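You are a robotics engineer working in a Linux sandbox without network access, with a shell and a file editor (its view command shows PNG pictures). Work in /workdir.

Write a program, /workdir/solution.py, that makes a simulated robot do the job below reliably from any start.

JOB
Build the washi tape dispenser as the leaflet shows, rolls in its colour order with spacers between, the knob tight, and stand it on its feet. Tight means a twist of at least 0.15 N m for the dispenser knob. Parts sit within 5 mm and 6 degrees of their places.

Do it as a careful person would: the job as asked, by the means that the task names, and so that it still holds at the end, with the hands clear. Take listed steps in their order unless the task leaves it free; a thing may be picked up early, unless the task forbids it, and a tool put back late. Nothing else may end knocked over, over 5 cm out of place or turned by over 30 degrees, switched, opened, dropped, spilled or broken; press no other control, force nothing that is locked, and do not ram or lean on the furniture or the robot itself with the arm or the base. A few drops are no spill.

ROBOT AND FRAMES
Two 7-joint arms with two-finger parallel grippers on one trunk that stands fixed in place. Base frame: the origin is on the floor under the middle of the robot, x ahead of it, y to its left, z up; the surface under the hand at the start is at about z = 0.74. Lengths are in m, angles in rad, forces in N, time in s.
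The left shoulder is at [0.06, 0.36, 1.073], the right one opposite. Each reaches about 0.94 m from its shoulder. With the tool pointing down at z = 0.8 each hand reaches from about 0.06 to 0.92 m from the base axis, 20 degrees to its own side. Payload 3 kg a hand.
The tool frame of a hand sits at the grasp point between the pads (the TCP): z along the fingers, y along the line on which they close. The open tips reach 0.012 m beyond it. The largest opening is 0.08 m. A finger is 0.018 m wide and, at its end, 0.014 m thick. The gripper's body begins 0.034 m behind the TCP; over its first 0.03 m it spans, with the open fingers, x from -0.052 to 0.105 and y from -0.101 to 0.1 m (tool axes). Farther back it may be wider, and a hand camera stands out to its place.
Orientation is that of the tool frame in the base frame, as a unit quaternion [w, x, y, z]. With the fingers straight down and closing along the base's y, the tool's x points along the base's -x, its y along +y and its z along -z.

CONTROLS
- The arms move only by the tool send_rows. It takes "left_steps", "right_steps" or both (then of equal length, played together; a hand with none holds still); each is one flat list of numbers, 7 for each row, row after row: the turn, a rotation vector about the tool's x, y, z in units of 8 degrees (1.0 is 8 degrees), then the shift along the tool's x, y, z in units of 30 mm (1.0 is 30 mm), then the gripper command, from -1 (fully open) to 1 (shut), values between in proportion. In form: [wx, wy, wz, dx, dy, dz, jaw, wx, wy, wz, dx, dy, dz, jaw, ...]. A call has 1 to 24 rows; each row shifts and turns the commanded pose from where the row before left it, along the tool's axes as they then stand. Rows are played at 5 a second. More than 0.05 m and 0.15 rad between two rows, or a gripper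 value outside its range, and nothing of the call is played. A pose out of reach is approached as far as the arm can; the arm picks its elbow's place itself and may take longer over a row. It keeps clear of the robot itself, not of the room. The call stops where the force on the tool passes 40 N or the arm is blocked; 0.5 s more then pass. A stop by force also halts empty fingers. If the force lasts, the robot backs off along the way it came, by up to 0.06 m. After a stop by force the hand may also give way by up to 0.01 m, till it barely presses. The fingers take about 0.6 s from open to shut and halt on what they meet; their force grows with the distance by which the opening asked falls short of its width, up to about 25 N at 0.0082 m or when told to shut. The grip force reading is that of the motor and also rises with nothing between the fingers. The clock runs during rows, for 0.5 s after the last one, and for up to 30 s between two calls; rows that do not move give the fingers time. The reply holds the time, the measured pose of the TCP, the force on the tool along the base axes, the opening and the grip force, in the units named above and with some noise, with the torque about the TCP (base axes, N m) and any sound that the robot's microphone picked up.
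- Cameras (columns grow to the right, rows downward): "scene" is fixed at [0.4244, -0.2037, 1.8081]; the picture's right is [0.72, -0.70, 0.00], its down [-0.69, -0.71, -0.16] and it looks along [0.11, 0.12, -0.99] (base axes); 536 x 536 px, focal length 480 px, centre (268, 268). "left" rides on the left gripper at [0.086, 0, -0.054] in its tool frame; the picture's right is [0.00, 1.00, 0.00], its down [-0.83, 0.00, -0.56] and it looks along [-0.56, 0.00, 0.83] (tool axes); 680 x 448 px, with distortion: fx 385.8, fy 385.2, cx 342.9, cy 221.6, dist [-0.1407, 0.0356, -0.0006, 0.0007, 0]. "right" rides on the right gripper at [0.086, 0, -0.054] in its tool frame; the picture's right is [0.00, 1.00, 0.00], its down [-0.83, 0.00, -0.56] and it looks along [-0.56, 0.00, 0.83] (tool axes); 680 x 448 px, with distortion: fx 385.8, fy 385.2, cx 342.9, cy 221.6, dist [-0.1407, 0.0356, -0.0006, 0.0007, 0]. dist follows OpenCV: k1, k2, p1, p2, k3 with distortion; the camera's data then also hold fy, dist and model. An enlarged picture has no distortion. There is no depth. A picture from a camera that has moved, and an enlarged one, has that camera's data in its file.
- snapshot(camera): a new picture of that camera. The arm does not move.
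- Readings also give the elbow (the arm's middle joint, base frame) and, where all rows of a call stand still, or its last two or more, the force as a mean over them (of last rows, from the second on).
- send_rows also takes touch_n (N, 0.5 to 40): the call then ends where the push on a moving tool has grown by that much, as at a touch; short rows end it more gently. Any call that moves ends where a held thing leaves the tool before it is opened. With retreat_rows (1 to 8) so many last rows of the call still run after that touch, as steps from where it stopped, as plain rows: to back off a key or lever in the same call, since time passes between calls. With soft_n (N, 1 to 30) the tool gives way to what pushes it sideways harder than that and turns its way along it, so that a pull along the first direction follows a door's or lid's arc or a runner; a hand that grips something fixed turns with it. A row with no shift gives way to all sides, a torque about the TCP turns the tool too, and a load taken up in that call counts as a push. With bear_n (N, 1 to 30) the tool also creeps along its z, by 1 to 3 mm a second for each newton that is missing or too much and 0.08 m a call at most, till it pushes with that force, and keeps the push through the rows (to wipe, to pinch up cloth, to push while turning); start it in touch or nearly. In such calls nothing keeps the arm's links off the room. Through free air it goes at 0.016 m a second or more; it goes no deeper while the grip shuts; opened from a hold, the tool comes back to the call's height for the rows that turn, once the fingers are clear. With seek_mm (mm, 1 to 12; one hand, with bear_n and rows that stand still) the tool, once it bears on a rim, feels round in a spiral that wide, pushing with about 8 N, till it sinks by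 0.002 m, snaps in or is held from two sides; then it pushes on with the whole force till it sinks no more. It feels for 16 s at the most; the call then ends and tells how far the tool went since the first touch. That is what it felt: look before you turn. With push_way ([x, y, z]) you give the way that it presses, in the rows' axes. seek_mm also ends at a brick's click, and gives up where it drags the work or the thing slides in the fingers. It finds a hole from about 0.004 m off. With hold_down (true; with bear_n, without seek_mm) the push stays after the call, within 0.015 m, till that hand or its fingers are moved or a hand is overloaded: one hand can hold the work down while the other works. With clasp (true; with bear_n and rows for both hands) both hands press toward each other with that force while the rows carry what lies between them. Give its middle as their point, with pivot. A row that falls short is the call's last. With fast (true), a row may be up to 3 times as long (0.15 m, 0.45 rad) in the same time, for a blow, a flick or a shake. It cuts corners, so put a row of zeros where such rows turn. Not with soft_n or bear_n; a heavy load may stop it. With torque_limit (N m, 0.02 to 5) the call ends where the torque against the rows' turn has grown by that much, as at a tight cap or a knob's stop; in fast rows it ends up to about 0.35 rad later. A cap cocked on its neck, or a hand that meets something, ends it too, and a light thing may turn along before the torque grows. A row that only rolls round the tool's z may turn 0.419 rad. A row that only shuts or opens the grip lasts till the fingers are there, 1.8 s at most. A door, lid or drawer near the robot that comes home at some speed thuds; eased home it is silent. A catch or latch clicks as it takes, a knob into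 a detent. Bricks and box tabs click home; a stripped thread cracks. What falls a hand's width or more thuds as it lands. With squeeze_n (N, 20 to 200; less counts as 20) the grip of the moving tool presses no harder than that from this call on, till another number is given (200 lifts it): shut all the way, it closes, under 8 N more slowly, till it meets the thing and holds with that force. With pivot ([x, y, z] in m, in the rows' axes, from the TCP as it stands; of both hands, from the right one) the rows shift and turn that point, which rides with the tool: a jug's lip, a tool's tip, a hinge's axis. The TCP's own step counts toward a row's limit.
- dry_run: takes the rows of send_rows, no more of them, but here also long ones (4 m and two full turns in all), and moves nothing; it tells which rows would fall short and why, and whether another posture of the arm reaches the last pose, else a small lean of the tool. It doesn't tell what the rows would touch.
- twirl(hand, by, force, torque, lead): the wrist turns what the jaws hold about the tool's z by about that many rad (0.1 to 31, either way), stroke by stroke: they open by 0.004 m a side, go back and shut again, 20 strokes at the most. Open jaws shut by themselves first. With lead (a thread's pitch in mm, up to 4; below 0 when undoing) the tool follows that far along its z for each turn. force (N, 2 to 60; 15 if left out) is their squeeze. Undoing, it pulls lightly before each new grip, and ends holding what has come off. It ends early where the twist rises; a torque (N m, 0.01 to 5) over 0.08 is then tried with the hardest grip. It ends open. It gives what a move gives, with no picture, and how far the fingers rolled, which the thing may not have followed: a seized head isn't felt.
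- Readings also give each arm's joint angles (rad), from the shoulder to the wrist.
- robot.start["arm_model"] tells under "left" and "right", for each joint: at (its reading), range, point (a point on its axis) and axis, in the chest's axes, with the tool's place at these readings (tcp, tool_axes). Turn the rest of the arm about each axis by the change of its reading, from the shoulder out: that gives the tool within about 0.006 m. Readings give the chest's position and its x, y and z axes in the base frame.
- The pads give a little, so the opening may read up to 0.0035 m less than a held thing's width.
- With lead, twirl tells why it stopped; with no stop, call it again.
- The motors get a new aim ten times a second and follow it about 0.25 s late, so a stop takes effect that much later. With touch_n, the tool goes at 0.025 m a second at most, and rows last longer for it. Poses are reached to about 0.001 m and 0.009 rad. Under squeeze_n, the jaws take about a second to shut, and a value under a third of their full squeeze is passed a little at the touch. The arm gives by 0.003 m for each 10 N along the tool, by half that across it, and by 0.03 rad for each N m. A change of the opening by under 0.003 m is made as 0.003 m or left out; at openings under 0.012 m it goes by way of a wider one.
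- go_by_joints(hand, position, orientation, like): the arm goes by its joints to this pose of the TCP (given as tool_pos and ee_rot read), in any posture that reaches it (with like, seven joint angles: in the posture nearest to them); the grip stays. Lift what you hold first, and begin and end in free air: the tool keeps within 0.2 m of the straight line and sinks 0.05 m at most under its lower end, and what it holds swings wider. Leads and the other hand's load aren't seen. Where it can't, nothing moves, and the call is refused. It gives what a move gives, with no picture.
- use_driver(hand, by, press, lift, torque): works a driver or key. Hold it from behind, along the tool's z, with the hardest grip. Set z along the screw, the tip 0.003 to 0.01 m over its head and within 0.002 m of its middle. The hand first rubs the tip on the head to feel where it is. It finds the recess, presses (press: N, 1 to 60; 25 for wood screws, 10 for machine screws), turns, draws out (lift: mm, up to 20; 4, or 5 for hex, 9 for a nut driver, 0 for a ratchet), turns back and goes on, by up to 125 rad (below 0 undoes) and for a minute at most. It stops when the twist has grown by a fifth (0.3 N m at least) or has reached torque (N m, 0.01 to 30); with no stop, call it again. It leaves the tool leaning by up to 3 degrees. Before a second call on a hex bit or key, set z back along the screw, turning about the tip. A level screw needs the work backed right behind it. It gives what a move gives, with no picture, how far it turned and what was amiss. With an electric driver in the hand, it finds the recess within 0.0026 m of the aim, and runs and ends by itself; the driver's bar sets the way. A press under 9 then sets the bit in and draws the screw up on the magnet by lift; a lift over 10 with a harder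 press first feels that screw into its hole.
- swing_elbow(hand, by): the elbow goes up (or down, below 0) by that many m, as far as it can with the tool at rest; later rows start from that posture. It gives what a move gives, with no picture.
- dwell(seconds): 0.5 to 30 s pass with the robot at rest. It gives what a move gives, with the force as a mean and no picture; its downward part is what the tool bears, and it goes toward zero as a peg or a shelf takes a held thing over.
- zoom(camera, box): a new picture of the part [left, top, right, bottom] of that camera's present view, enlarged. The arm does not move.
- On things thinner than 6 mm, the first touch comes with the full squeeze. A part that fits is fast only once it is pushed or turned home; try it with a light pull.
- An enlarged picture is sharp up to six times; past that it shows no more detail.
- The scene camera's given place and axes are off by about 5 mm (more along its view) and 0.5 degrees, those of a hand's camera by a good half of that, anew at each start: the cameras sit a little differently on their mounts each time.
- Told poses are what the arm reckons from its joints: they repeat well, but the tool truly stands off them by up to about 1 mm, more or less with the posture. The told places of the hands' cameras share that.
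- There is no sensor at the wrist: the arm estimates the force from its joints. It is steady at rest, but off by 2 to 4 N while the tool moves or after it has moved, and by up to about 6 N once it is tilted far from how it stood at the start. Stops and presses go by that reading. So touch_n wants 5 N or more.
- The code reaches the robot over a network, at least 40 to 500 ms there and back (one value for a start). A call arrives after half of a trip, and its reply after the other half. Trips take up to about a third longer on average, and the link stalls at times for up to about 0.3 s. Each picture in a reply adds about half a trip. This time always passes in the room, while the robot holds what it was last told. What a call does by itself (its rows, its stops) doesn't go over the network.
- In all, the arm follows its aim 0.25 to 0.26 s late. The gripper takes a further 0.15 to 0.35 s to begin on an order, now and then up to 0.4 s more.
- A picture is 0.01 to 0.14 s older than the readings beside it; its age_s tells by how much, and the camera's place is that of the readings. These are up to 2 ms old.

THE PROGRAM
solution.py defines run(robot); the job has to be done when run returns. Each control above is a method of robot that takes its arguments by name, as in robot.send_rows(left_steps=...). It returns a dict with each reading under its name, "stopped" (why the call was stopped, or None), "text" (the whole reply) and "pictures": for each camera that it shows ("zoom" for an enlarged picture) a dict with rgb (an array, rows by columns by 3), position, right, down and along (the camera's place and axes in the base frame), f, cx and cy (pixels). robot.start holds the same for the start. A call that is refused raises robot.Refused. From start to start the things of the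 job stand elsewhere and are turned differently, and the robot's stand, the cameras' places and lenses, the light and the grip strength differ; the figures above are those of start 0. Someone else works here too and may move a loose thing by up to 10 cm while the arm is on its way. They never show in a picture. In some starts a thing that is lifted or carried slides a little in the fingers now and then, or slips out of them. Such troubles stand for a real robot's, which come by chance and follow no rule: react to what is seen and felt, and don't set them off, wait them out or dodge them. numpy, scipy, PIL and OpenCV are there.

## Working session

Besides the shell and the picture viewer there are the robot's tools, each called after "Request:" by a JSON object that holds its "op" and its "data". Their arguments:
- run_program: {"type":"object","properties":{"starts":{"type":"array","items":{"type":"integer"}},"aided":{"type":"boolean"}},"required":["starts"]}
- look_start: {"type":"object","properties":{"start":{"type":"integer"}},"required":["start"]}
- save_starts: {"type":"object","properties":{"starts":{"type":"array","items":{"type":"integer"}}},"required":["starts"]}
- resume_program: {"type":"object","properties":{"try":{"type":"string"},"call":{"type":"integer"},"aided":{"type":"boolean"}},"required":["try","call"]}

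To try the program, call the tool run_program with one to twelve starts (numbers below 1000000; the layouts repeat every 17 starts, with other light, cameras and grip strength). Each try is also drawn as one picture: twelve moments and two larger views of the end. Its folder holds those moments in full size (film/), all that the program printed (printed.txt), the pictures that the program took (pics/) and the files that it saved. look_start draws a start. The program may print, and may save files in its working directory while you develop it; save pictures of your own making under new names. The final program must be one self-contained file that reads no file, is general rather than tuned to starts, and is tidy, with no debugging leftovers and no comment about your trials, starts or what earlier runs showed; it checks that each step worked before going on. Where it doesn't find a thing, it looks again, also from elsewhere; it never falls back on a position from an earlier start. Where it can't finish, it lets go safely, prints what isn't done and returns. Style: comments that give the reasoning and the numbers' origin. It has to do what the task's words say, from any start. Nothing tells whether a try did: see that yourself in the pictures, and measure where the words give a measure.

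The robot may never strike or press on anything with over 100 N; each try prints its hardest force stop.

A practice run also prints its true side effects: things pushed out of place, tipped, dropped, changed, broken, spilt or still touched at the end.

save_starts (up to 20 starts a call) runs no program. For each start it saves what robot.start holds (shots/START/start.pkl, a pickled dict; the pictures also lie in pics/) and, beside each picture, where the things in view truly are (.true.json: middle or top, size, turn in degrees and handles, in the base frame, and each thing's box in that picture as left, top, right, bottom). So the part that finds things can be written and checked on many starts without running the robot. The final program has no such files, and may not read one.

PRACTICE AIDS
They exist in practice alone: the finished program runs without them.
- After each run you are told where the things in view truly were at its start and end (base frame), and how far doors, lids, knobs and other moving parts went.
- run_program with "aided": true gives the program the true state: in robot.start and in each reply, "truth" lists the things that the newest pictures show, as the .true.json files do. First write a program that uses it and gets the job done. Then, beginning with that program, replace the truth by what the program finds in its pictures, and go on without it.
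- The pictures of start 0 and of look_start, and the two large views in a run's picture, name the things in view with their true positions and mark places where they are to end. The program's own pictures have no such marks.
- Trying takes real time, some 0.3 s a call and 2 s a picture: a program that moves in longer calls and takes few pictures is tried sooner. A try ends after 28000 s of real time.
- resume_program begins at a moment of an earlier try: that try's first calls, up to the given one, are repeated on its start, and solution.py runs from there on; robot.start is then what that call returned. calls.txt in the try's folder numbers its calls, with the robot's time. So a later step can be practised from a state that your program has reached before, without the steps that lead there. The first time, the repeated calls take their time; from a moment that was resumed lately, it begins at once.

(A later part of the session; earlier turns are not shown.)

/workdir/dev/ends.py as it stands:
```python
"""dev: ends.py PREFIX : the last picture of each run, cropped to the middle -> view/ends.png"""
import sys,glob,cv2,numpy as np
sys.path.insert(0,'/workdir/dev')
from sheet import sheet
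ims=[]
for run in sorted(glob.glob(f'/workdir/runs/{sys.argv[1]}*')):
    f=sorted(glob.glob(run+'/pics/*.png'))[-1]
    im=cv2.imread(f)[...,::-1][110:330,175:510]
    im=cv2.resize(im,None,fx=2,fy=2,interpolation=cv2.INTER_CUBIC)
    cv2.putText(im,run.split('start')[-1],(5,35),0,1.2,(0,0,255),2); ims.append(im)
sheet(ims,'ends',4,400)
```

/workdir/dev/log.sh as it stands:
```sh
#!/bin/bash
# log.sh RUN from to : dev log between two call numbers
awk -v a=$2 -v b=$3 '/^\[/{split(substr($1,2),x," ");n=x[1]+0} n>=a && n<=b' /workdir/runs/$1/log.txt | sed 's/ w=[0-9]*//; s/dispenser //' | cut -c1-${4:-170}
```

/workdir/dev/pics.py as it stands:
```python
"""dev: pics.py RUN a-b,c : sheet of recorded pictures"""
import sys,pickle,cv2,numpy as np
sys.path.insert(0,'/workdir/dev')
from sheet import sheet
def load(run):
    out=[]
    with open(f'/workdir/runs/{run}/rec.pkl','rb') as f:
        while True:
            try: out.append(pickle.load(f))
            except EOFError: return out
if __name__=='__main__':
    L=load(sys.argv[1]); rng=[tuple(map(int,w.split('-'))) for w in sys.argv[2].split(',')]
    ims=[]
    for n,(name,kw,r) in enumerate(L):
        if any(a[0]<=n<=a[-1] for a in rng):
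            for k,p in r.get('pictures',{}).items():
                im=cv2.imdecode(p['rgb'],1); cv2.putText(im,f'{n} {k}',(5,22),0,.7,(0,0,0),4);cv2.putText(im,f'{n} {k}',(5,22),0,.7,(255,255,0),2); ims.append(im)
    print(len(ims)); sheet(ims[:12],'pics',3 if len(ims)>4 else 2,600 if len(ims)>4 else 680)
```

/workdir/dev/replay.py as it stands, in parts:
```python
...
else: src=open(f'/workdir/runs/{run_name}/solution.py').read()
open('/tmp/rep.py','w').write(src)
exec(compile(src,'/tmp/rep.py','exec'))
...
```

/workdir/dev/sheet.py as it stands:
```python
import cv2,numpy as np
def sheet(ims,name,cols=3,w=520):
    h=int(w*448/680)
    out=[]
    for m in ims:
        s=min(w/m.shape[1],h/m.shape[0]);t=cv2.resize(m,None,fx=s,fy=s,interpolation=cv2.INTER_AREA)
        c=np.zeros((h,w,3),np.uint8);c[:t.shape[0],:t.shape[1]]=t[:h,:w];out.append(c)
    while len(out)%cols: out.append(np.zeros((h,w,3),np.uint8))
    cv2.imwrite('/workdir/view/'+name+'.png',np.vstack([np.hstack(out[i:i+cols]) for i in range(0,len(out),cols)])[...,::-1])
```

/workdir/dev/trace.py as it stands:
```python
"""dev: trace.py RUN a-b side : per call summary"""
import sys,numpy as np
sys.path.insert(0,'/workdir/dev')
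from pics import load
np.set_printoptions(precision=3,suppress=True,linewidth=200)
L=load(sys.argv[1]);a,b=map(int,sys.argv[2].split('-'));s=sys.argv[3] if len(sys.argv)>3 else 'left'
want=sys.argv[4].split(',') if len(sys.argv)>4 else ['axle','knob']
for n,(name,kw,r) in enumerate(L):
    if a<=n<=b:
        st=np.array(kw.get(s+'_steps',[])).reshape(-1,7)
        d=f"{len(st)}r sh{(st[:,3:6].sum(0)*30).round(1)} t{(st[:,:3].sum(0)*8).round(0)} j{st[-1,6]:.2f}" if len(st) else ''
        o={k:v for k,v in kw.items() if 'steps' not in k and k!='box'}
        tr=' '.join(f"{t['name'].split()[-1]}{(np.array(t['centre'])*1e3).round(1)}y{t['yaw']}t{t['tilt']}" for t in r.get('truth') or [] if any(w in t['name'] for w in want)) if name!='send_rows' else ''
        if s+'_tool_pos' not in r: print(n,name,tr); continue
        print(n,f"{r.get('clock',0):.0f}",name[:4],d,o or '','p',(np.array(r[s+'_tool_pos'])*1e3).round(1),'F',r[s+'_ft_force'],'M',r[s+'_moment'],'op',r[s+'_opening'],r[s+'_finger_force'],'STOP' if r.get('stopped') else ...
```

Request:
{"op": "run_program", "data": {"starts": [244,201,216,230,239,278,218,283,287,271,273,222]}}

```text
start 244: the program ran to its end; ended at 735 s after 350 calls; force stops 0; side effects: none; picture: runs/037_start244/film.png
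truly, at the start (base frame, m): dispenser axle middle [0.612, -0.158, 0.808], turned 50.0 degrees; pink washi roll middle [0.6, 0.15, 0.751], turned -91.0 degrees; spacer disc middle [0.524, -0.291, 0.753], turned -89.0 degrees; orange washi roll middle [0.522, 0.232, 0.751], turned -91.0 degrees; spacer disc middle [0.526, -0.371, 0.753], turned -89.0 degrees; yellow washi roll middle [0.598, 0.07, 0.751], turned -91.0 degrees; spacer disc middle [0.528, -0.451, 0.753], turned -89.0 degrees; green washi roll middle [0.518, 0.072, 0.751], turned -91.0 degrees; spacer disc middle [0.604, -0.289, 0.753], turned -89.0 degrees; blue washi roll middle [0.602, 0.23, 0.751], turned -91.0 degrees; spacer disc middle [0.606, -0.369, 0.753], turned -89.0 degrees; purple washi roll middle [0.52, 0.152, 0.751], turned -91.0 degrees; tape rail middle [0.683, 0.198, 0.809], turned -91.0 degrees; dispenser side middle [0.688, -0.363, 0.756], turned -179.0 degrees; dispenser knob middle [0.681, 0.103, 0.753], turned -91.0 degrees; grey tape tray middle [0.602, 0.15, 0.757], turned -91.0 degrees
truly, at the end (base frame, m): dispenser axle middle [0.593, -0.098, 0.768], turned -141.0 degrees; pink washi roll middle [0.646, -0.092, 0.769], turned 111.0 degrees; spacer disc middle [0.62, -0.102, 0.769], turned -70.0 degrees; orange washi roll middle [0.629, -0.099, 0.769], turned -70.0 degrees; spacer disc middle [0.587, -0.114, 0.77], turned -70.0 degrees; yellow washi roll middle [0.612, -0.105, 0.769], turned -70.0 degrees; green washi roll middle [0.595, -0.111, 0.77], turned -70.0 degrees; spacer disc middle [0.637, -0.095, 0.769], turned -70.0 degrees; blue washi roll middle [0.578, -0.117, 0.77], turned -71.0 degrees; spacer disc middle [0.603, -0.108, 0.769], turned -70.0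 degrees; purple washi roll middle [0.561, -0.124, 0.77], turned 132.0 degrees; tape rail middle [0.587, -0.067, 0.761], turned -71.0 degrees; dispenser side middle [0.543, -0.116, 0.768], turned 142.0 degrees; dispenser knob middle [0.535, -0.133, 0.771], turned 111.0 degrees; grey tape tray middle [0.602, 0.15, 0.757], turned -91.0 degrees; green spacer tray middle [0.608, -0.369, 0.746], turned -89.0 degrees
[0 t=0] wall 02:39:06
[350 t=735] end wall 03:16:54

start 201: the program ran to its end; ended at 595 s after 356 calls; force stops 0; side effects: none; picture: runs/037_start201/film.png
truly, at the start (base frame, m): dispenser axle middle [0.838, -0.108, 0.808], turned -24.0 degrees; pink washi roll middle [0.735, 0.236, 0.751], turned -95.0 degrees; spacer disc middle [0.671, -0.248, 0.753], turned -91.0 degrees; orange washi roll middle [0.662, 0.322, 0.751], turned -95.0 degrees; spacer disc middle [0.67, -0.328, 0.753], turned -91.0 degrees; yellow washi roll middle [0.729, 0.156, 0.751], turned -95.0 degrees; spacer disc middle [0.668, -0.408, 0.753], turned -91.0 degrees; green washi roll middle [0.649, 0.163, 0.751], turned -95.0 degrees; spacer disc middle [0.751, -0.25, 0.753], turned -91.0 degrees; blue washi roll middle [0.742, 0.316, 0.751], turned -95.0 degrees; spacer disc middle [0.75, -0.33, 0.753], turned -91.0 degrees; purple washi roll middle [0.655, 0.243, 0.751], turned -95.0 degrees; tape rail middle [0.821, 0.279, 0.809], turned -95.0 degrees; dispenser side middle [0.832, -0.326, 0.756], turned 179.0 degrees; dispenser knob middle [0.813, 0.184, 0.753], turned -95.0 degrees; green spacer tray middle [0.752, -0.33, 0.746], turned -91.0 degrees
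truly, at the end (base frame, m): dispenser axle middle [0.68, -0.033, 0.768], turned 1.0 degrees; pink washi roll middle [0.732, -0.021, 0.769], turned 117.0 degrees; spacer disc middle [0.724, -0.025, 0.769], turned -62.0 degrees; orange washi roll middle [0.716, -0.029, 0.769], turned 117.0 degrees; spacer disc middle [0.692, -0.042, 0.769], turned -62.0 degrees; yellow washi roll middle [0.7, -0.037, 0.769], turned -62.0 degrees; spacer disc middle [0.66, -0.058, 0.769], turned -63.0 degrees; green washi roll middle [0.684, -0.046, 0.769], turned -62.0 degrees; spacer disc middle [0.708, -0.033, 0.769], turned -62.0 degrees; blue washi roll middle [0.668, -0.054, 0.769], turned -62.0 degrees; spacer disc middle [0.676, -0.05, 0.769], turned -62.0 degrees; purple washi roll middle [0.652, -0.062, 0.769], turned 117.0 degrees; tape rail middle [0.671, -0.003, 0.761], turned -62.0 degrees; dispenser side middle [0.634, -0.058, 0.768], turned 0.0 degrees; dispenser knob middle [0.627, -0.075, 0.77], turned 117.0 degrees; green spacer tray middle [0.752, -0.33, 0.746], turned -91.0 degrees
[0 t=0] wall 02:39:49
[356 t=594] end wall 03:10:22

start 216: the program ran to its end; ended at 706 s after 351 calls; force stops 0; side effects: none; picture: runs/037_start216/film.png
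truly, at the start (base frame, m): dispenser axle middle [0.771, -0.148, 0.808], turned 169.0 degrees; pink washi roll middle [0.689, 0.171, 0.751], turned -93.0 degrees; spacer disc middle [0.618, -0.295, 0.753], turned -90.0 degrees; orange washi roll middle [0.614, 0.255, 0.751], turned -93.0 degrees; spacer disc middle [0.618, -0.375, 0.753], turned -90.0 degrees; yellow washi roll middle [0.685, 0.091, 0.751], turned -93.0 degrees; spacer disc middle [0.618, -0.455, 0.753], turned -90.0 degrees; green washi roll middle [0.605, 0.095, 0.751], turned -93.0 degrees; spacer disc middle [0.698, -0.295, 0.753], turned -90.0 degrees; blue washi roll middle [0.693, 0.251, 0.751], turned -93.0 degrees; spacer disc middle [0.698, -0.375, 0.753], turned -90.0 degrees; purple washi roll middle [0.609, 0.175, 0.751], turned -93.0 degrees; tape rail middle [0.774, 0.217, 0.809], turned -93.0 degrees; dispenser side middle [0.78, -0.37, 0.756], turned 180.0 degrees; dispenser knob middle [0.769, 0.122, 0.753], turned -93.0 degrees; grey tape tray middle [0.691, 0.171, 0.757], turned -93.0 degrees
truly, at the end (base frame, m): dispenser axle middle [0.637, -0.091, 0.768], turned -140.0 degrees; pink washi roll middle [0.689, -0.083, 0.769], turned 114.0 degrees; spacer disc middle [0.681, -0.086, 0.769], turned -67.0 degrees; orange washi roll middle [0.673, -0.09, 0.769], turned -68.0 degrees; spacer disc middle [0.648, -0.1, 0.77], turned -67.0 degrees; yellow washi roll middle [0.656, -0.097, 0.77], turned -68.0 degrees; spacer disc middle [0.615, -0.115, 0.77], turned -67.0 degrees; green washi roll middle [0.64, -0.104, 0.769], turned -68.0 degrees; spacer disc middle [0.665, -0.093, 0.77], turned -67.0 degrees; blue washi roll middle [0.623, -0.111, 0.77], turned -68.0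 degrees; spacer disc middle [0.631, -0.108, 0.77], turned -67.0 degrees; purple washi roll middle [0.607, -0.118, 0.77], turned 116.0 degrees; tape rail middle [0.63, -0.06, 0.762], turned -70.0 degrees; dispenser side middle [0.588, -0.111, 0.769], turned 129.0 degrees; dispenser knob middle [0.581, -0.129, 0.771], turned 114.0 degrees; green spacer tray middle [0.7, -0.375, 0.746], turned -90.0 degrees
[0 t=0] wall 02:39:51
[351 t=706] end wall 03:16:02

start 230: the program ran to its end; ended at 711 s after 370 calls; force stops 0; side effects: none; picture: runs/037_start230/film.png
truly, at the start (base frame, m): dispenser axle middle [0.703, -0.059, 0.808], turned 26.0 degrees; pink washi roll middle [0.717, 0.283, 0.751], turned -96.0 degrees; spacer disc middle [0.612, -0.198, 0.753], turned -91.0 degrees; orange washi roll middle [0.645, 0.371, 0.751], turned -96.0 degrees; spacer disc middle [0.61, -0.278, 0.753], turned -91.0 degrees; yellow washi roll middle [0.709, 0.204, 0.751], turned -96.0 degrees; spacer disc middle [0.608, -0.358, 0.753], turned -91.0 degrees; green washi roll middle [0.629, 0.212, 0.751], turned -96.0 degrees; spacer disc middle [0.692, -0.2, 0.753], turned -91.0 degrees; blue washi roll middle [0.725, 0.363, 0.751], turned -96.0 degrees; spacer disc middle [0.69, -0.28, 0.753], turned -91.0 degrees; purple washi roll middle [0.637, 0.291, 0.751], turned -96.0 degrees; tape rail middle [0.804, 0.325, 0.809], turned -96.0 degrees; dispenser side middle [0.772, -0.277, 0.756], turned 179.0 degrees; dispenser knob middle [0.794, 0.23, 0.753], turned -96.0 degrees; grey tape tray middle [0.719, 0.283, 0.757], turned -96.0 degrees
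truly, at the end (base frame, m): dispenser axle middle [0.668, 0.009, 0.768], turned -130.0 degrees; pink washi roll middle [0.718, 0.024, 0.769], turned 121.0 degrees; spacer disc middle [0.695, 0.01, 0.769], turned -60.0 degrees; orange washi roll middle [0.703, 0.015, 0.769], turned 121.0 degrees; spacer disc middle [0.664, -0.008, 0.77], turned -59.0 degrees; yellow washi roll middle [0.687, 0.005, 0.769], turned -60.0 degrees; spacer disc middle [0.649, -0.017, 0.77], turned -60.0 degrees; green washi roll middle [0.672, -0.004, 0.77], turned -61.0 degrees; spacer disc middle [0.711, 0.019, 0.769], turned -60.0 degrees; blue washi roll middle [0.656, -0.013, 0.77], turned -60.0 degrees; spacer disc middle [0.68, 0.001, 0.77], turned -59.0 degrees; purple washi roll middle [0.641, -0.022, 0.77], turned 121.0 degrees; tape rail middle [0.657, 0.038, 0.762], turned 125.0 degrees; dispenser side middle [0.623, -0.019, 0.768], turned 149.0 degrees; dispenser knob middle [0.617, -0.036, 0.771], turned 121.0 degrees; green spacer tray middle [0.692, -0.28, 0.746], turned -91.0 degrees
[0 t=0] wall 02:39:52
[370 t=711] end wall 03:20:20

start 239: the program ran to its end; ended at 672 s after 365 calls; force stops 0; side effects: none; picture: runs/037_start239/film.png
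truly, at the start (base frame, m): dispenser axle middle [0.556, 0.09, 0.808], turned 51.0 degrees; pink washi roll middle [0.586, 0.367, 0.751], turned -85.0 degrees; spacer disc middle [0.529, -0.088, 0.753], turned -96.0 degrees; orange washi roll middle [0.499, 0.44, 0.751], turned -85.0 degrees; spacer disc middle [0.521, -0.167, 0.753], turned -96.0 degrees; yellow washi roll middle [0.593, 0.288, 0.751], turned -85.0 degrees; spacer disc middle [0.513, -0.247, 0.753], turned -96.0 degrees; green washi roll middle [0.514, 0.28, 0.751], turned -85.0 degrees; spacer disc middle [0.609, -0.096, 0.753], turned -96.0 degrees; blue washi roll middle [0.579, 0.447, 0.751], turned -85.0 degrees; spacer disc middle [0.601, -0.175, 0.753], turned -96.0 degrees; purple washi roll middle [0.506, 0.36, 0.751], turned -85.0 degrees; tape rail middle [0.663, 0.425, 0.809], turned -85.0 degrees; dispenser side middle [0.683, -0.179, 0.756], turned 174.0 degrees; dispenser knob middle [0.672, 0.33, 0.753], turned -85.0 degrees; grey tape tray middle [0.588, 0.368, 0.757], turned -85.0 degrees
truly, at the end (base frame, m): dispenser axle middle [0.577, 0.104, 0.768], turned 6.0 degrees; pink washi roll middle [0.627, 0.122, 0.769], turned 123.0 degrees; spacer disc middle [0.619, 0.117, 0.769], turned -56.0 degrees; orange washi roll middle [0.612, 0.112, 0.769], turned 123.0 degrees; spacer disc middle [0.589, 0.097, 0.769], turned -57.0 degrees; yellow washi roll middle [0.597, 0.102, 0.769], turned -56.0 degrees; spacer disc middle [0.559, 0.077, 0.769], turned -57.0 degrees; green washi roll middle [0.582, 0.092, 0.769], turned -56.0 degrees; spacer disc middle [0.604, 0.107, 0.769], turned -56.0 degrees; blue washi roll middle [0.567, 0.082, 0.769], turned -55.0 degrees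; spacer disc middle [0.574, 0.087, 0.769], turned -57.0 degrees; tape rail middle [0.564, 0.134, 0.761], turned -57.0 degrees; dispenser side middle [0.533, 0.076, 0.768], turned 14.0 degrees; dispenser knob middle [0.529, 0.057, 0.77], turned 123.0 degrees; grey tape tray middle [0.588, 0.368, 0.757], turned -85.0 degrees; green spacer tray middle [0.603, -0.176, 0.746], turned -96.0 degrees
[0 t=0] wall 02:39:05
[245 t=434] Trying again to fit the knob: the part cannot be made out in the fingers.
[365 t=672] end wall 03:15:47

start 278: the program ran to its end; ended at 685 s after 362 calls; force stops 0; side effects: none; picture: runs/037_start278/film.png
truly, at the start (base frame, m): dispenser axle middle [0.612, -0.158, 0.808], turned 50.0 degrees; pink washi roll middle [0.6, 0.15, 0.751], turned -91.0 degrees; spacer disc middle [0.524, -0.291, 0.753], turned -89.0 degrees; orange washi roll middle [0.522, 0.232, 0.751], turned -91.0 degrees; spacer disc middle [0.526, -0.371, 0.753], turned -89.0 degrees; yellow washi roll middle [0.598, 0.07, 0.751], turned -91.0 degrees; spacer disc middle [0.528, -0.451, 0.753], turned -89.0 degrees; green washi roll middle [0.518, 0.072, 0.751], turned -91.0 degrees; spacer disc middle [0.604, -0.289, 0.753], turned -89.0 degrees; blue washi roll middle [0.602, 0.23, 0.751], turned -91.0 degrees; spacer disc middle [0.606, -0.369, 0.753], turned -89.0 degrees; purple washi roll middle [0.52, 0.152, 0.751], turned -91.0 degrees; tape rail middle [0.683, 0.198, 0.809], turned -91.0 degrees; dispenser side middle [0.688, -0.363, 0.756], turned -179.0 degrees; dispenser knob middle [0.681, 0.103, 0.753], turned -91.0 degrees; grey tape tray middle [0.602, 0.15, 0.757], turned -91.0 degrees
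truly, at the end (base frame, m): dispenser axle middle [0.595, -0.098, 0.768], turned -65.0 degrees; pink washi roll middle [0.647, -0.092, 0.769], turned 110.0 degrees; spacer disc middle [0.622, -0.102, 0.769], turned -69.0 degrees; orange washi roll middle [0.63, -0.098, 0.769], turned -69.0 degrees; spacer disc middle [0.588, -0.114, 0.769], turned -69.0 degrees; yellow washi roll middle [0.614, -0.105, 0.769], turned -69.0 degrees; spacer disc middle [0.571, -0.12, 0.769], turned -70.0 degrees; green washi roll middle [0.597, -0.111, 0.769], turned 111.0 degrees; spacer disc middle [0.639, -0.095, 0.769], turned -69.0 degrees; blue washi roll middle [0.58, -0.117, 0.769], turned -69.0 degrees; spacer disc middle [0.605, -0.108, 0.769], turned -69.0 degrees; purple washi roll middle [0.563, -0.124, 0.769], turned 110.0 degrees; tape rail middle [0.589, -0.067, 0.762], turned -72.0 degrees; dispenser side middle [0.545, -0.117, 0.769], turned 110.0 degrees; dispenser knob middle [0.537, -0.133, 0.77], turned 111.0 degrees; grey tape tray middle [0.602, 0.15, 0.757], turned -91.0 degrees
[0 t=0] wall 02:40:33
[362 t=685] end wall 03:17:47

start 218: the program ran to its end; ended at 733 s after 363 calls; force stops 0; side effects: none; picture: runs/037_start218/film.png
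truly, at the start (base frame, m): dispenser axle middle [0.838, -0.109, 0.808], turned -24.0 degrees; pink washi roll middle [0.735, 0.236, 0.751], turned -95.0 degrees; spacer disc middle [0.671, -0.248, 0.753], turned -91.0 degrees; orange washi roll middle [0.662, 0.322, 0.751], turned -95.0 degrees; spacer disc middle [0.67, -0.328, 0.753], turned -91.0 degrees; yellow washi roll middle [0.729, 0.156, 0.751], turned -95.0 degrees; spacer disc middle [0.668, -0.408, 0.753], turned -91.0 degrees; green washi roll middle [0.649, 0.163, 0.751], turned -95.0 degrees; spacer disc middle [0.751, -0.25, 0.753], turned -91.0 degrees; blue washi roll middle [0.742, 0.316, 0.751], turned -95.0 degrees; spacer disc middle [0.75, -0.33, 0.753], turned -91.0 degrees; purple washi roll middle [0.656, 0.243, 0.751], turned -95.0 degrees; tape rail middle [0.821, 0.279, 0.809], turned -95.0 degrees; dispenser side middle [0.832, -0.326, 0.756], turned 179.0 degrees; dispenser knob middle [0.813, 0.184, 0.753], turned -95.0 degrees; green spacer tray middle [0.752, -0.33, 0.746], turned -91.0 degrees
truly, at the end (base frame, m): dispenser axle middle [0.68, -0.033, 0.768], turned 108.0 degrees; pink washi roll middle [0.732, -0.021, 0.769], turned 117.0 degrees; spacer disc middle [0.724, -0.025, 0.769], turned -63.0 degrees; orange washi roll middle [0.716, -0.029, 0.769], turned 117.0 degrees; spacer disc middle [0.692, -0.041, 0.769], turned -63.0 degrees; yellow washi roll middle [0.7, -0.037, 0.77], turned -63.0 degrees; spacer disc middle [0.66, -0.058, 0.77], turned -63.0 degrees; green washi roll middle [0.684, -0.046, 0.77], turned -63.0 degrees; spacer disc middle [0.708, -0.033, 0.77], turned -63.0 degrees; blue washi roll middle [0.668, -0.054, 0.769], turned -63.0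 degrees; spacer disc middle [0.676, -0.05, 0.77], turned -63.0 degrees; purple washi roll middle [0.651, -0.062, 0.769], turned 117.0 degrees; tape rail middle [0.671, -0.002, 0.762], turned -61.0 degrees; dispenser side middle [0.633, -0.057, 0.768], turned -14.0 degrees; dispenser knob middle [0.627, -0.074, 0.77], turned 117.0 degrees; green spacer tray middle [0.752, -0.33, 0.746], turned -91.0 degrees
[0 t=0] wall 02:40:31
[363 t=733] end wall 03:18:10

start 283: the program ran to its end; ended at 633 s after 356 calls; force stops 0; side effects: none; picture: runs/037_start283/film.png
truly, at the start (base frame, m): dispenser axle middle [0.721, 0.001, 0.808], turned 105.0 degrees; pink washi roll middle [0.765, 0.311, 0.751], turned -98.0 degrees; spacer disc middle [0.668, -0.145, 0.753], turned -90.0 degrees; orange washi roll middle [0.697, 0.401, 0.751], turned -98.0 degrees; spacer disc middle [0.668, -0.225, 0.753], turned -90.0 degrees; yellow washi roll middle [0.754, 0.232, 0.751], turned -98.0 degrees; spacer disc middle [0.668, -0.305, 0.753], turned -90.0 degrees; green washi roll middle [0.674, 0.243, 0.751], turned -98.0 degrees; spacer disc middle [0.748, -0.145, 0.753], turned -90.0 degrees; blue washi roll middle [0.776, 0.39, 0.751], turned -98.0 degrees; spacer disc middle [0.748, -0.225, 0.753], turned -90.0 degrees; purple washi roll middle [0.686, 0.322, 0.751], turned -98.0 degrees; tape rail middle [0.853, 0.349, 0.809], turned -98.0 degrees; dispenser side middle [0.83, -0.22, 0.756], turned 180.0 degrees; dispenser knob middle [0.84, 0.255, 0.753], turned -98.0 degrees; green spacer tray middle [0.75, -0.225, 0.746], turned -90.0 degrees
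truly, at the end (base frame, m): dispenser axle middle [0.692, 0.055, 0.768], turned -28.0 degrees; pink washi roll middle [0.742, 0.074, 0.769], turned 125.0 degrees; spacer disc middle [0.72, 0.059, 0.769], turned -55.0 degrees; orange washi roll middle [0.727, 0.064, 0.769], turned 125.0 degrees; spacer disc middle [0.69, 0.038, 0.769], turned -55.0 degrees; yellow washi roll middle [0.712, 0.054, 0.769], turned -55.0 degrees; spacer disc middle [0.675, 0.028, 0.769], turned -55.0 degrees; green washi roll middle [0.697, 0.043, 0.769], turned -55.0 degrees; spacer disc middle [0.734, 0.069, 0.769], turned -55.0 degrees; blue washi roll middle [0.683, 0.033, 0.769], turned 125.0 degrees; spacer disc middle [0.705, 0.049, 0.769], turned -55.0 degrees; purple washi roll middle [0.668, 0.023, 0.769], turned 125.0 degrees; tape rail middle [0.679, 0.084, 0.761], turned -55.0 degrees; dispenser side middle [0.649, 0.026, 0.768], turned -35.0 degrees; dispenser knob middle [0.645, 0.007, 0.77], turned 125.0 degrees; grey tape tray middle [0.767, 0.31, 0.757], turned -98.0 degrees
[0 t=0] wall 02:39:50
[356 t=633] end wall 03:13:15

start 287: the program ran to its end; ended at 633 s after 363 calls; force stops 0; side effects: none; picture: runs/037_start287/film.png
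truly, at the start (base frame, m): dispenser axle middle [0.735, 0.135, 0.808], turned 148.0 degrees; pink washi roll middle [0.767, 0.371, 0.751], turned -92.0 degrees; spacer disc middle [0.714, -0.087, 0.753], turned -93.0 degrees; orange washi roll middle [0.691, 0.454, 0.751], turned -92.0 degrees; spacer disc middle [0.71, -0.167, 0.753], turned -93.0 degrees; yellow washi roll middle [0.764, 0.291, 0.751], turned -92.0 degrees; spacer disc middle [0.706, -0.247, 0.753], turned -93.0 degrees; green washi roll middle [0.684, 0.294, 0.751], turned -92.0 degrees; spacer disc middle [0.794, -0.091, 0.753], turned -93.0 degrees; blue washi roll middle [0.771, 0.451, 0.751], turned -92.0 degrees; spacer disc middle [0.79, -0.171, 0.753], turned -93.0 degrees; purple washi roll middle [0.687, 0.374, 0.751], turned -92.0 degrees; tape rail middle [0.851, 0.418, 0.809], turned -92.0 degrees; dispenser side middle [0.872, -0.17, 0.756], turned 177.0 degrees; dispenser knob middle [0.848, 0.323, 0.753], turned -92.0 degrees; green spacer tray middle [0.792, -0.171, 0.746], turned -93.0 degrees
truly, at the end (base frame, m): dispenser axle middle [0.716, 0.107, 0.768], turned -113.0 degrees; pink washi roll middle [0.764, 0.13, 0.769], turned 129.0 degrees; spacer disc middle [0.757, 0.124, 0.769], turned -51.0 degrees; orange washi roll middle [0.75, 0.118, 0.769], turned 129.0 degrees; spacer disc middle [0.729, 0.101, 0.769], turned -51.0 degrees; yellow washi roll middle [0.736, 0.107, 0.769], turned 129.0 degrees; spacer disc middle [0.701, 0.078, 0.769], turned -51.0 degrees; green washi roll middle [0.722, 0.095, 0.769], turned 129.0 degrees; spacer disc middle [0.743, 0.113, 0.769], turned -51.0 degrees; blue washi roll middle [0.708, 0.084, 0.769], turned -51.0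 degrees; spacer disc middle [0.715, 0.09, 0.769], turned -51.0 degrees; purple washi roll middle [0.694, 0.073, 0.769], turned 129.0 degrees; tape rail middle [0.701, 0.134, 0.761], turned -50.0 degrees; dispenser side middle [0.676, 0.073, 0.768], turned -91.0 degrees; dispenser knob middle [0.673, 0.055, 0.77], turned 129.0 degrees; grey tape tray middle [0.769, 0.371, 0.757], turned -92.0 degrees
[0 t=0] wall 02:39:06
[363 t=633] end wall 03:13:19

start 271: the program ran to its end; ended at 685 s after 370 calls; force stops 0; side effects: none; picture: runs/037_start271/film.png
truly, at the start (base frame, m): dispenser axle middle [0.712, 0.131, 0.808], turned -6.0 degrees; pink washi roll middle [0.657, 0.368, 0.751], turned -83.0 degrees; spacer disc middle [0.566, -0.082, 0.753], turned -91.0 degrees; orange washi roll middle [0.568, 0.437, 0.751], turned -83.0 degrees; spacer disc middle [0.565, -0.162, 0.753], turned -91.0 degrees; yellow washi roll middle [0.667, 0.288, 0.751], turned -83.0 degrees; spacer disc middle [0.563, -0.242, 0.753], turned -91.0 degrees; green washi roll middle [0.588, 0.278, 0.751], turned -83.0 degrees; spacer disc middle [0.646, -0.083, 0.753], turned -91.0 degrees; blue washi roll middle [0.647, 0.447, 0.751], turned -83.0 degrees; spacer disc middle [0.645, -0.163, 0.753], turned -91.0 degrees; purple washi roll middle [0.578, 0.357, 0.751], turned -83.0 degrees; tape rail middle [0.732, 0.427, 0.809], turned -83.0 degrees; dispenser side middle [0.727, -0.16, 0.756], turned 179.0 degrees; dispenser knob middle [0.744, 0.333, 0.753], turned -83.0 degrees; green spacer tray middle [0.647, -0.163, 0.746], turned -91.0 degrees
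truly, at the end (base frame, m): dispenser axle middle [0.601, 0.105, 0.768], turned -127.0 degrees; pink washi roll middle [0.65, 0.124, 0.769], turned 126.0 degrees; spacer disc middle [0.628, 0.109, 0.769], turned -55.0 degrees; orange washi roll middle [0.635, 0.114, 0.769], turned 125.0 degrees; spacer disc middle [0.599, 0.088, 0.77], turned -55.0 degrees; yellow washi roll middle [0.621, 0.103, 0.769], turned 126.0 degrees; spacer disc middle [0.584, 0.078, 0.77], turned -55.0 degrees; green washi roll middle [0.606, 0.093, 0.769], turned -56.0 degrees; spacer disc middle [0.643, 0.119, 0.769], turned -55.0 degrees; blue washi roll middle [0.591, 0.083, 0.77], turned -56.0 degrees; spacer disc middle [0.613, 0.098, 0.77], turned -55.0 degrees; purple washi roll middle [0.576, 0.072, 0.77], turned 126.0 degrees; tape rail middle [0.587, 0.134, 0.761], turned 125.0 degrees; dispenser side middle [0.557, 0.075, 0.768], turned 150.0 degrees; dispenser knob middle [0.554, 0.057, 0.771], turned 125.0 degrees; green spacer tray middle [0.647, -0.163, 0.746], turned -91.0 degrees
[0 t=0] wall 02:39:05
[197 t=341] Trying again to fit the rail: the arm was stopped on its way.
[198 t=343] Trying again to fit the rail: the part has slipped out of the fingers.
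[370 t=685] end wall 03:17:41

start 273: the program ran to its end; ended at 644 s after 382 calls; force stops 0; side effects: none; picture: runs/037_start273/film.png
truly, at the start (base frame, m): dispenser axle middle [0.556, 0.09, 0.808], turned 51.0 degrees; pink washi roll middle [0.586, 0.367, 0.751], turned -85.0 degrees; spacer disc middle [0.529, -0.088, 0.753], turned -96.0 degrees; orange washi roll middle [0.499, 0.44, 0.751], turned -85.0 degrees; spacer disc middle [0.521, -0.167, 0.753], turned -96.0 degrees; yellow washi roll middle [0.593, 0.288, 0.751], turned -85.0 degrees; spacer disc middle [0.513, -0.247, 0.753], turned -96.0 degrees; green washi roll middle [0.514, 0.28, 0.751], turned -85.0 degrees; spacer disc middle [0.609, -0.096, 0.753], turned -96.0 degrees; blue washi roll middle [0.579, 0.447, 0.751], turned -85.0 degrees; spacer disc middle [0.601, -0.175, 0.753], turned -96.0 degrees; purple washi roll middle [0.506, 0.36, 0.751], turned -85.0 degrees; tape rail middle [0.663, 0.425, 0.809], turned -85.0 degrees; dispenser side middle [0.683, -0.179, 0.756], turned 174.0 degrees; dispenser knob middle [0.672, 0.33, 0.753], turned -85.0 degrees; grey tape tray middle [0.588, 0.368, 0.757], turned -85.0 degrees
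truly, at the end (base frame, m): dispenser axle middle [0.575, 0.103, 0.768], turned -133.0 degrees; pink washi roll middle [0.625, 0.121, 0.769], turned 124.0 degrees; spacer disc middle [0.617, 0.116, 0.77], turned -57.0 degrees; orange washi roll middle [0.61, 0.111, 0.769], turned 124.0 degrees; spacer disc middle [0.587, 0.096, 0.77], turned -57.0 degrees; yellow washi roll middle [0.595, 0.101, 0.77], turned -58.0 degrees; spacer disc middle [0.557, 0.076, 0.77], turned -57.0 degrees; green washi roll middle [0.579, 0.091, 0.77], turned -58.0 degrees; spacer disc middle [0.602, 0.106, 0.77], turned -57.0 degrees; blue washi roll middle [0.564, 0.081, 0.77], turned -58.0 degrees; spacer disc middle [0.572, 0.086, 0.77], turned -57.0 degrees; purple washi roll middle [0.549, 0.071, 0.77], turned 124.0 degrees; tape rail middle [0.562, 0.132, 0.762], turned -62.0 degrees; dispenser side middle [0.531, 0.073, 0.769], turned 135.0 degrees; dispenser knob middle [0.526, 0.056, 0.771], turned 124.0 degrees; grey tape tray middle [0.588, 0.368, 0.757], turned -85.0 degrees
[0 t=0] wall 02:40:28
[382 t=644] end wall 03:21:14

start 222: the program ran to its end; ended at 609 s after 363 calls; force stops 0; side effects: none; picture: runs/037_start222/film.png
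truly, at the start (base frame, m): dispenser axle middle [0.556, 0.09, 0.808], turned 51.0 degrees; pink washi roll middle [0.586, 0.367, 0.751], turned -85.0 degrees; spacer disc middle [0.529, -0.088, 0.753], turned -96.0 degrees; orange washi roll middle [0.499, 0.44, 0.751], turned -85.0 degrees; spacer disc middle [0.521, -0.167, 0.753], turned -96.0 degrees; yellow washi roll middle [0.593, 0.288, 0.751], turned -85.0 degrees; spacer disc middle [0.513, -0.247, 0.753], turned -96.0 degrees; green washi roll middle [0.514, 0.28, 0.751], turned -85.0 degrees; spacer disc middle [0.609, -0.096, 0.753], turned -96.0 degrees; blue washi roll middle [0.579, 0.447, 0.751], turned -85.0 degrees; spacer disc middle [0.601, -0.175, 0.753], turned -96.0 degrees; purple washi roll middle [0.506, 0.36, 0.751], turned -85.0 degrees; tape rail middle [0.663, 0.425, 0.809], turned -85.0 degrees; dispenser side middle [0.683, -0.179, 0.756], turned 174.0 degrees; dispenser knob middle [0.672, 0.33, 0.753], turned -85.0 degrees; green spacer tray middle [0.603, -0.176, 0.746], turned -96.0 degrees
truly, at the end (base frame, m): dispenser axle middle [0.578, 0.106, 0.768], turned -129.0 degrees; pink washi roll middle [0.628, 0.124, 0.769], turned 125.0 degrees; spacer disc middle [0.621, 0.119, 0.769], turned -56.0 degrees; orange washi roll middle [0.613, 0.114, 0.77], turned 124.0 degrees; spacer disc middle [0.591, 0.099, 0.769], turned -56.0 degrees; yellow washi roll middle [0.598, 0.104, 0.769], turned -57.0 degrees; green washi roll middle [0.583, 0.094, 0.77], turned -57.0 degrees; spacer disc middle [0.606, 0.109, 0.769], turned -56.0 degrees; spacer disc middle [0.576, 0.089, 0.77], turned -56.0 degrees; tape rail middle [0.565, 0.135, 0.762], turned 124.0 degrees; dispenser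 side middle [0.535, 0.076, 0.769], turned 147.0 degrees; dispenser knob middle [0.531, 0.058, 0.771], turned 125.0 degrees; grey tape tray middle [0.588, 0.368, 0.757], turned -85.0 degrees; green spacer tray middle [0.603, -0.176, 0.746], turned -96.0 degrees
[0 t=0] wall 02:40:33
[194 t=313] Trying again to fit the rail: the arm was stopped on its way.
[195 t=314] Trying again to fit the rail: the part has slipped out of the fingers.
[363 t=609] end wall 03:12:39
```

```bash
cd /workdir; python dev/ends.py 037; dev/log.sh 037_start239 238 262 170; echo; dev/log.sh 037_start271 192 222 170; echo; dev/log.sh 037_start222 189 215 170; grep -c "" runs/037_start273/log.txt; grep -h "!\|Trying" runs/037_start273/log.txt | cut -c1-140
```

```text
[239 t=420] close left True 0.0293 F -0.4
      fit measure_held q=0.64 c=1.00 moved [ 0.1  0.4 -0.4]
[242 t=428] correct err [-0.09  0.29 -0.19]
Trying again to fit the knob: the part cannot be made out in the fingers.
[246 t=435] plan_grasp knob [671.2 331.  744. ] yaw 0.0 tilt 0.0 left gap 0.0460 turn 0 (0, 0, 0) clear [16.4131 18.    ]
      fit look_again q=0.99 c=1.00 moved [0.1 1.9 0. ]
[251 t=442] close left True 0.0293 F 0.5
      fit measure_held q=0.78 c=1.00 moved [ 0.   0.4 -0.6]
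[253 t=446] measure_held [-0.3  0.4 -0.5] axis [-0.3  0. ] 
      fit see_axle q=0.96 c=0.94 moved [-0.2  1.2 -0.5]
[253 t=446] see_axle True [588.5  97.7 740. ] yaw -0.9 tilt 0.0 
      fit close_up q=0.86 c=1.00 moved [-0.1  0.2 -0. ]
[254 t=446] close_up [588.5  97.9 740. ] yaw -0.9 tilt 0.0
      fit measure_held q=0.91 c=1.00 moved [0.1 0.1 0. ]
[256 t=450] measure_held [-0.3  0.5 -0.5] axis [-0.2  0. ] 

[196 t=340] close left True 0.0125 F 0.5
   ! 197 ['stopped in row 4 (left hand): the held thing left the tool; the commanded pose is now the measured one']
Trying again to fit the rail: the arm was stopped on its way.
Trying again to fit the rail: the part has slipped out of the fingers.
[201 t=345] spot None
[203 t=352] spot None
[205 t=356] spot rail [730.6 431.5 758.5] yaw 2.1 tilt 20.0 
[206 t=356] spot rail [730.3 431.8 759.1] yaw 1.1 tilt 19.9 
[206 t=356] plan_grasp rail [730.3 431.8 759.1] yaw 1.1 tilt 19.9 left gap 0.0290 turn 160 (0, 0, 1) clear [ 73.4707 103.0564]
[208 t=367] spot rail [729.6 432.  760. ] yaw 1.8 tilt 19.3 
[211 t=376] close left True 0.0124 F 1.7
      fit measure_held q=0.86 c=1.00 moved [-0.5  0.   0.6]
[214 t=382] measure_held [-0.4  0.2 -1.1] axis [0.  0.1] 
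      fit see_axle q=0.98 c=0.94 moved [-0.6  0.3 -0.4]
[214 t=382] see_axle True [612.6 103.7 740. ] yaw 0.5 tilt 0.0 
      fit measure_held q=0.94 c=0.93 moved [-0.2 -0.   0.2]
[217 t=389] measure_held [-0.   0.2 -1.3] axis [0.2 0. ] 
      fit close_up q=0.99 c=1.00 moved [ 0.1  0.  -0.1]
[218 t=389] close_up [612.7 103.8 739.9] yaw 0.4 tilt 0.0
      fit measure_held q=0.89 c=0.91 moved [-0.1 -0.   0. ]
[220 t=391] measure_held [ 0.1  0.2 -1.3] axis [ 0.2 -0. ] 

[193 t=311] close left True 0.0126 F 0.5
   ! 194 ['stopped in row 4 (left hand): the held thing left the tool; the commanded pose is now the measured one']
Trying again to fit the rail: the arm was stopped on its way.
Trying again to fit the rail: the part has slipped out of the fingers.
[198 t=316] spot rail [671.  425.6 744.1] yaw -0.2 tilt 2.4 
[199 t=316] spot rail [667.6 425.2 744.2] yaw -0.2 tilt 3.3 
[199 t=316] plan_grasp rail [667.6 425.2 744.2] yaw -0.2 tilt 3.3 left gap 0.0290 turn 40 (0, 0, 0) clear [ 64.992 110.992]
[201 t=323] spot rail [664.6 425.8 744.2] yaw -0.0 tilt 3.3 
[204 t=330] close left True 0.0126 F -0.9
      fit measure_held q=0.82 c=0.80 moved [ 1.5 -0.2 -2.4]
[206 t=334] measure_held [-3.9  0.1  2.5] axis [-5.7  0.8] 
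      fit see_axle q=0.99 c=0.96 moved [ 0.1  0.5 -0.6]
[206 t=334] see_axle True [591.4  98.8 740. ] yaw -0.2 tilt 0.0 
      fit measure_held q=0.95 c=0.83 moved [  0.5   0.1 -13.3]
[209 t=341] measure_held [ 2.4 -0.1 15.6] axis [1.2 0.7] 
      fit close_up q=0.99 c=1.00 moved [ 0.1 -0.   0. ]
[210 t=341] close_up [591.5  98.8 740. ] yaw -1.2 tilt 0.0
      fit measure_held q=0.95 c=0.85 moved [-0.  -0.  -0.1]
[212 t=342] measure_held [ 2.3 -0.1 15.6] axis [1.1 0.7] 
232
```

View /workdir/view/ends.png

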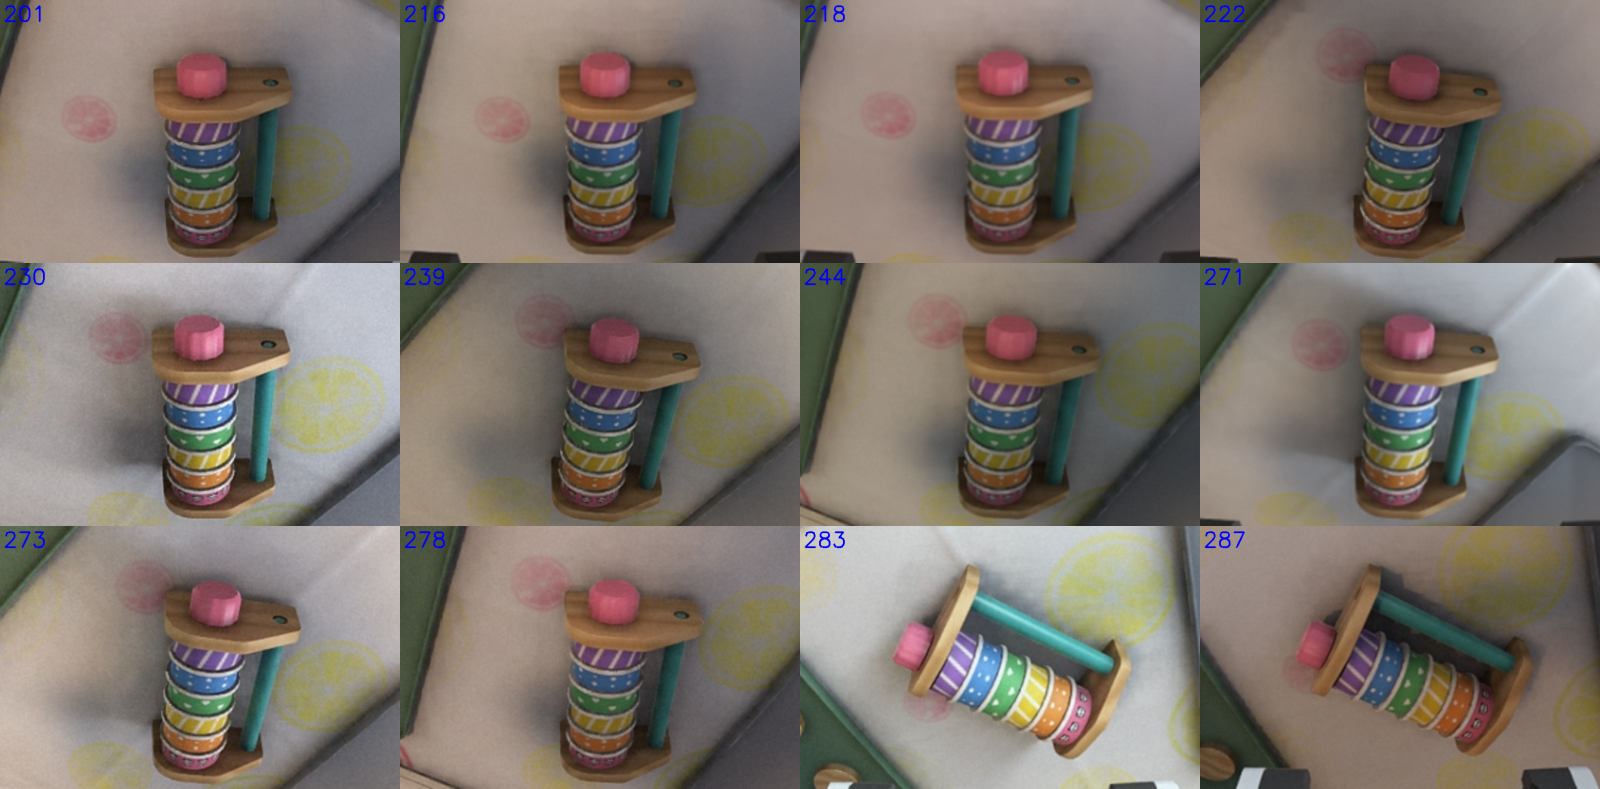

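```bash
cd /workdir; export OMP_NUM_THREADS=1 OPENBLAS_NUM_THREADS=1; cp dev/replay.py /tmp/replay_b.py; sed -i "s/'rep',3/'rep2',3/; s#/tmp/rep.py#/tmp/rep_b.py#g" /tmp/replay_b.py
(timeout 550 python dev/replay.py 037_start239 measure_held,239-257 | tail -1) & (timeout 550 python /tmp/replay_b.py 037_start222 measure_held,206-212 | tail -1); wait; python dev/pics.py 037_start222 191-209; python dev/trace.py 037_start222 192-213 left | cut -c1-150
```

```text
3 fits
3 fits
5
192 310 send 7r sh[ 0.  0. 33.] t[-0. -0. -0.] j0.28 {'touch_n': 10.0} p [664.3 425.1 855.7] F [-1.1, -1.8, -1.0] M [0.25, -0.03, 0.1] op 0.0287 0.1  
193 311 send 1r sh[0. 0. 0.] t[0. 0. 0.] j1.00 {'squeeze_n': 20} p [664.2 424.6 855.7] F [-1.2, -2.0, 0.5] M [0.22, -0.02, 0.02] op 0.0126 18.0  
194 313 send 17r sh[ 158.5 -315.5 -149. ] t[-0. -0. -3.] j1.00  p [664.  424.5 961.2] F [-1.7, -2.3, -0.6] M [0.12, -0.31, -0.02] op 0.0 0.1 STOP 
195 314 send 3r sh[ -0.    0.2 -42.5] t[0. 0. 0.] j1.00  p [ 664.2  424.9 1003.6] F [-0.9, -1.8, -0.9] M [0.25, -0.19, 0.06] op 0.0 0.1  
196 315 send 1r sh[0. 0. 0.] t[0. 0. 0.] j0.65  p [ 664.2  424.8 1003.9] F [-0.8, -1.6, -0.8] M [0.23, -0.19, 0.06] op 0.014 0.0  
197 316 send 4r sh[104.3   2.4  34.5] t[0. 0. 0.] j0.65  p [560.  415.7 969. ] F [-0.5, -1.6, -0.5] M [0.11, -0.14, 0.09] op 0.014 0.0  
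198 snapshot 
199 zoom 
200 323 send 8r sh[-106.   -29.7   57.2] t[  0.   0. -40.] j0.28  p [671.5 430.  913.1] F [0.1, -1.5, 1.2] M [0.12, 0.06, 0.07] op 0.029 0.1  
201 snapshot 
202 326 send 1r sh[ 1.8  3.6 27.4] t[-0. -0. -0.] j0.28  p [667.5 430.7 885.7] F [-1.0, -0.6, -1.7] M [0.04, -0.09, -0.03] op 0.029 0.1  
203 328 send 7r sh[-0.  -0.  33.1] t[-0. -0.  0.] j0.28 {'touch_n': 10.0} p [667.3 431.1 851.9] F [-1.0, -3.0, -0.3] M [0.34, -0.09, 0.23] op 0.029 0.
204 330 send 1r sh[0. 0. 0.] t[0. 0. 0.] j1.00 {'squeeze_n': 20} p [667.4 430.8 851.9] F [-1.3, 0.2, -0.9] M [-0.02, -0.05, 0.04] op 0.0126 18.4  
205 334 send 17r sh[ 267.5 -232.  -158.7] t[ 1. -3. 38.] j1.00  p [ 546.7   91.1 1004.9] F [-1.1, -0.2, -1.2] M [-0.07, -0.08, 0.07] op 0.0119 19.7  
206 snapshot 
207 340 send 24r sh[ 12.2  -1.2 118.2] t[-1. -3.  0.] j1.00 {'touch_n': 10.0} p [542.8  89.6 886.8] F [-3.3, -1.7, -0.6] M [0.17, -0.25, 0.0] op 0.011
208 341 send 1r sh[ 0.6 -0.1  4.9] t[-0. -0.  0.] j1.00 {'touch_n': 10.0} p [543.1  90.  882.1] F [-1.4, 0.5, 0.8] M [0.08, -0.1, 0.04] op 0.0119 19.9
209 zoom 
210 zoom 
211 342 send 1r sh[-6.4  0.7  6.3] t[0. 7. 0.] j1.00  p [549.6  91.5 876.2] F [0.5, -0.6, -0.3] M [0.02, 0.26, 0.11] op 0.0119 19.5  
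212 zoom 
213 343 send 1r sh[ 0.1  0.  -0.1] t[-0. -0. -0.] j1.00  p [549.6  92.  876.6] F [0.1, -1.7, -1.0] M [0.13, 0.12, 0.01] op 0.0119 19.9  
```

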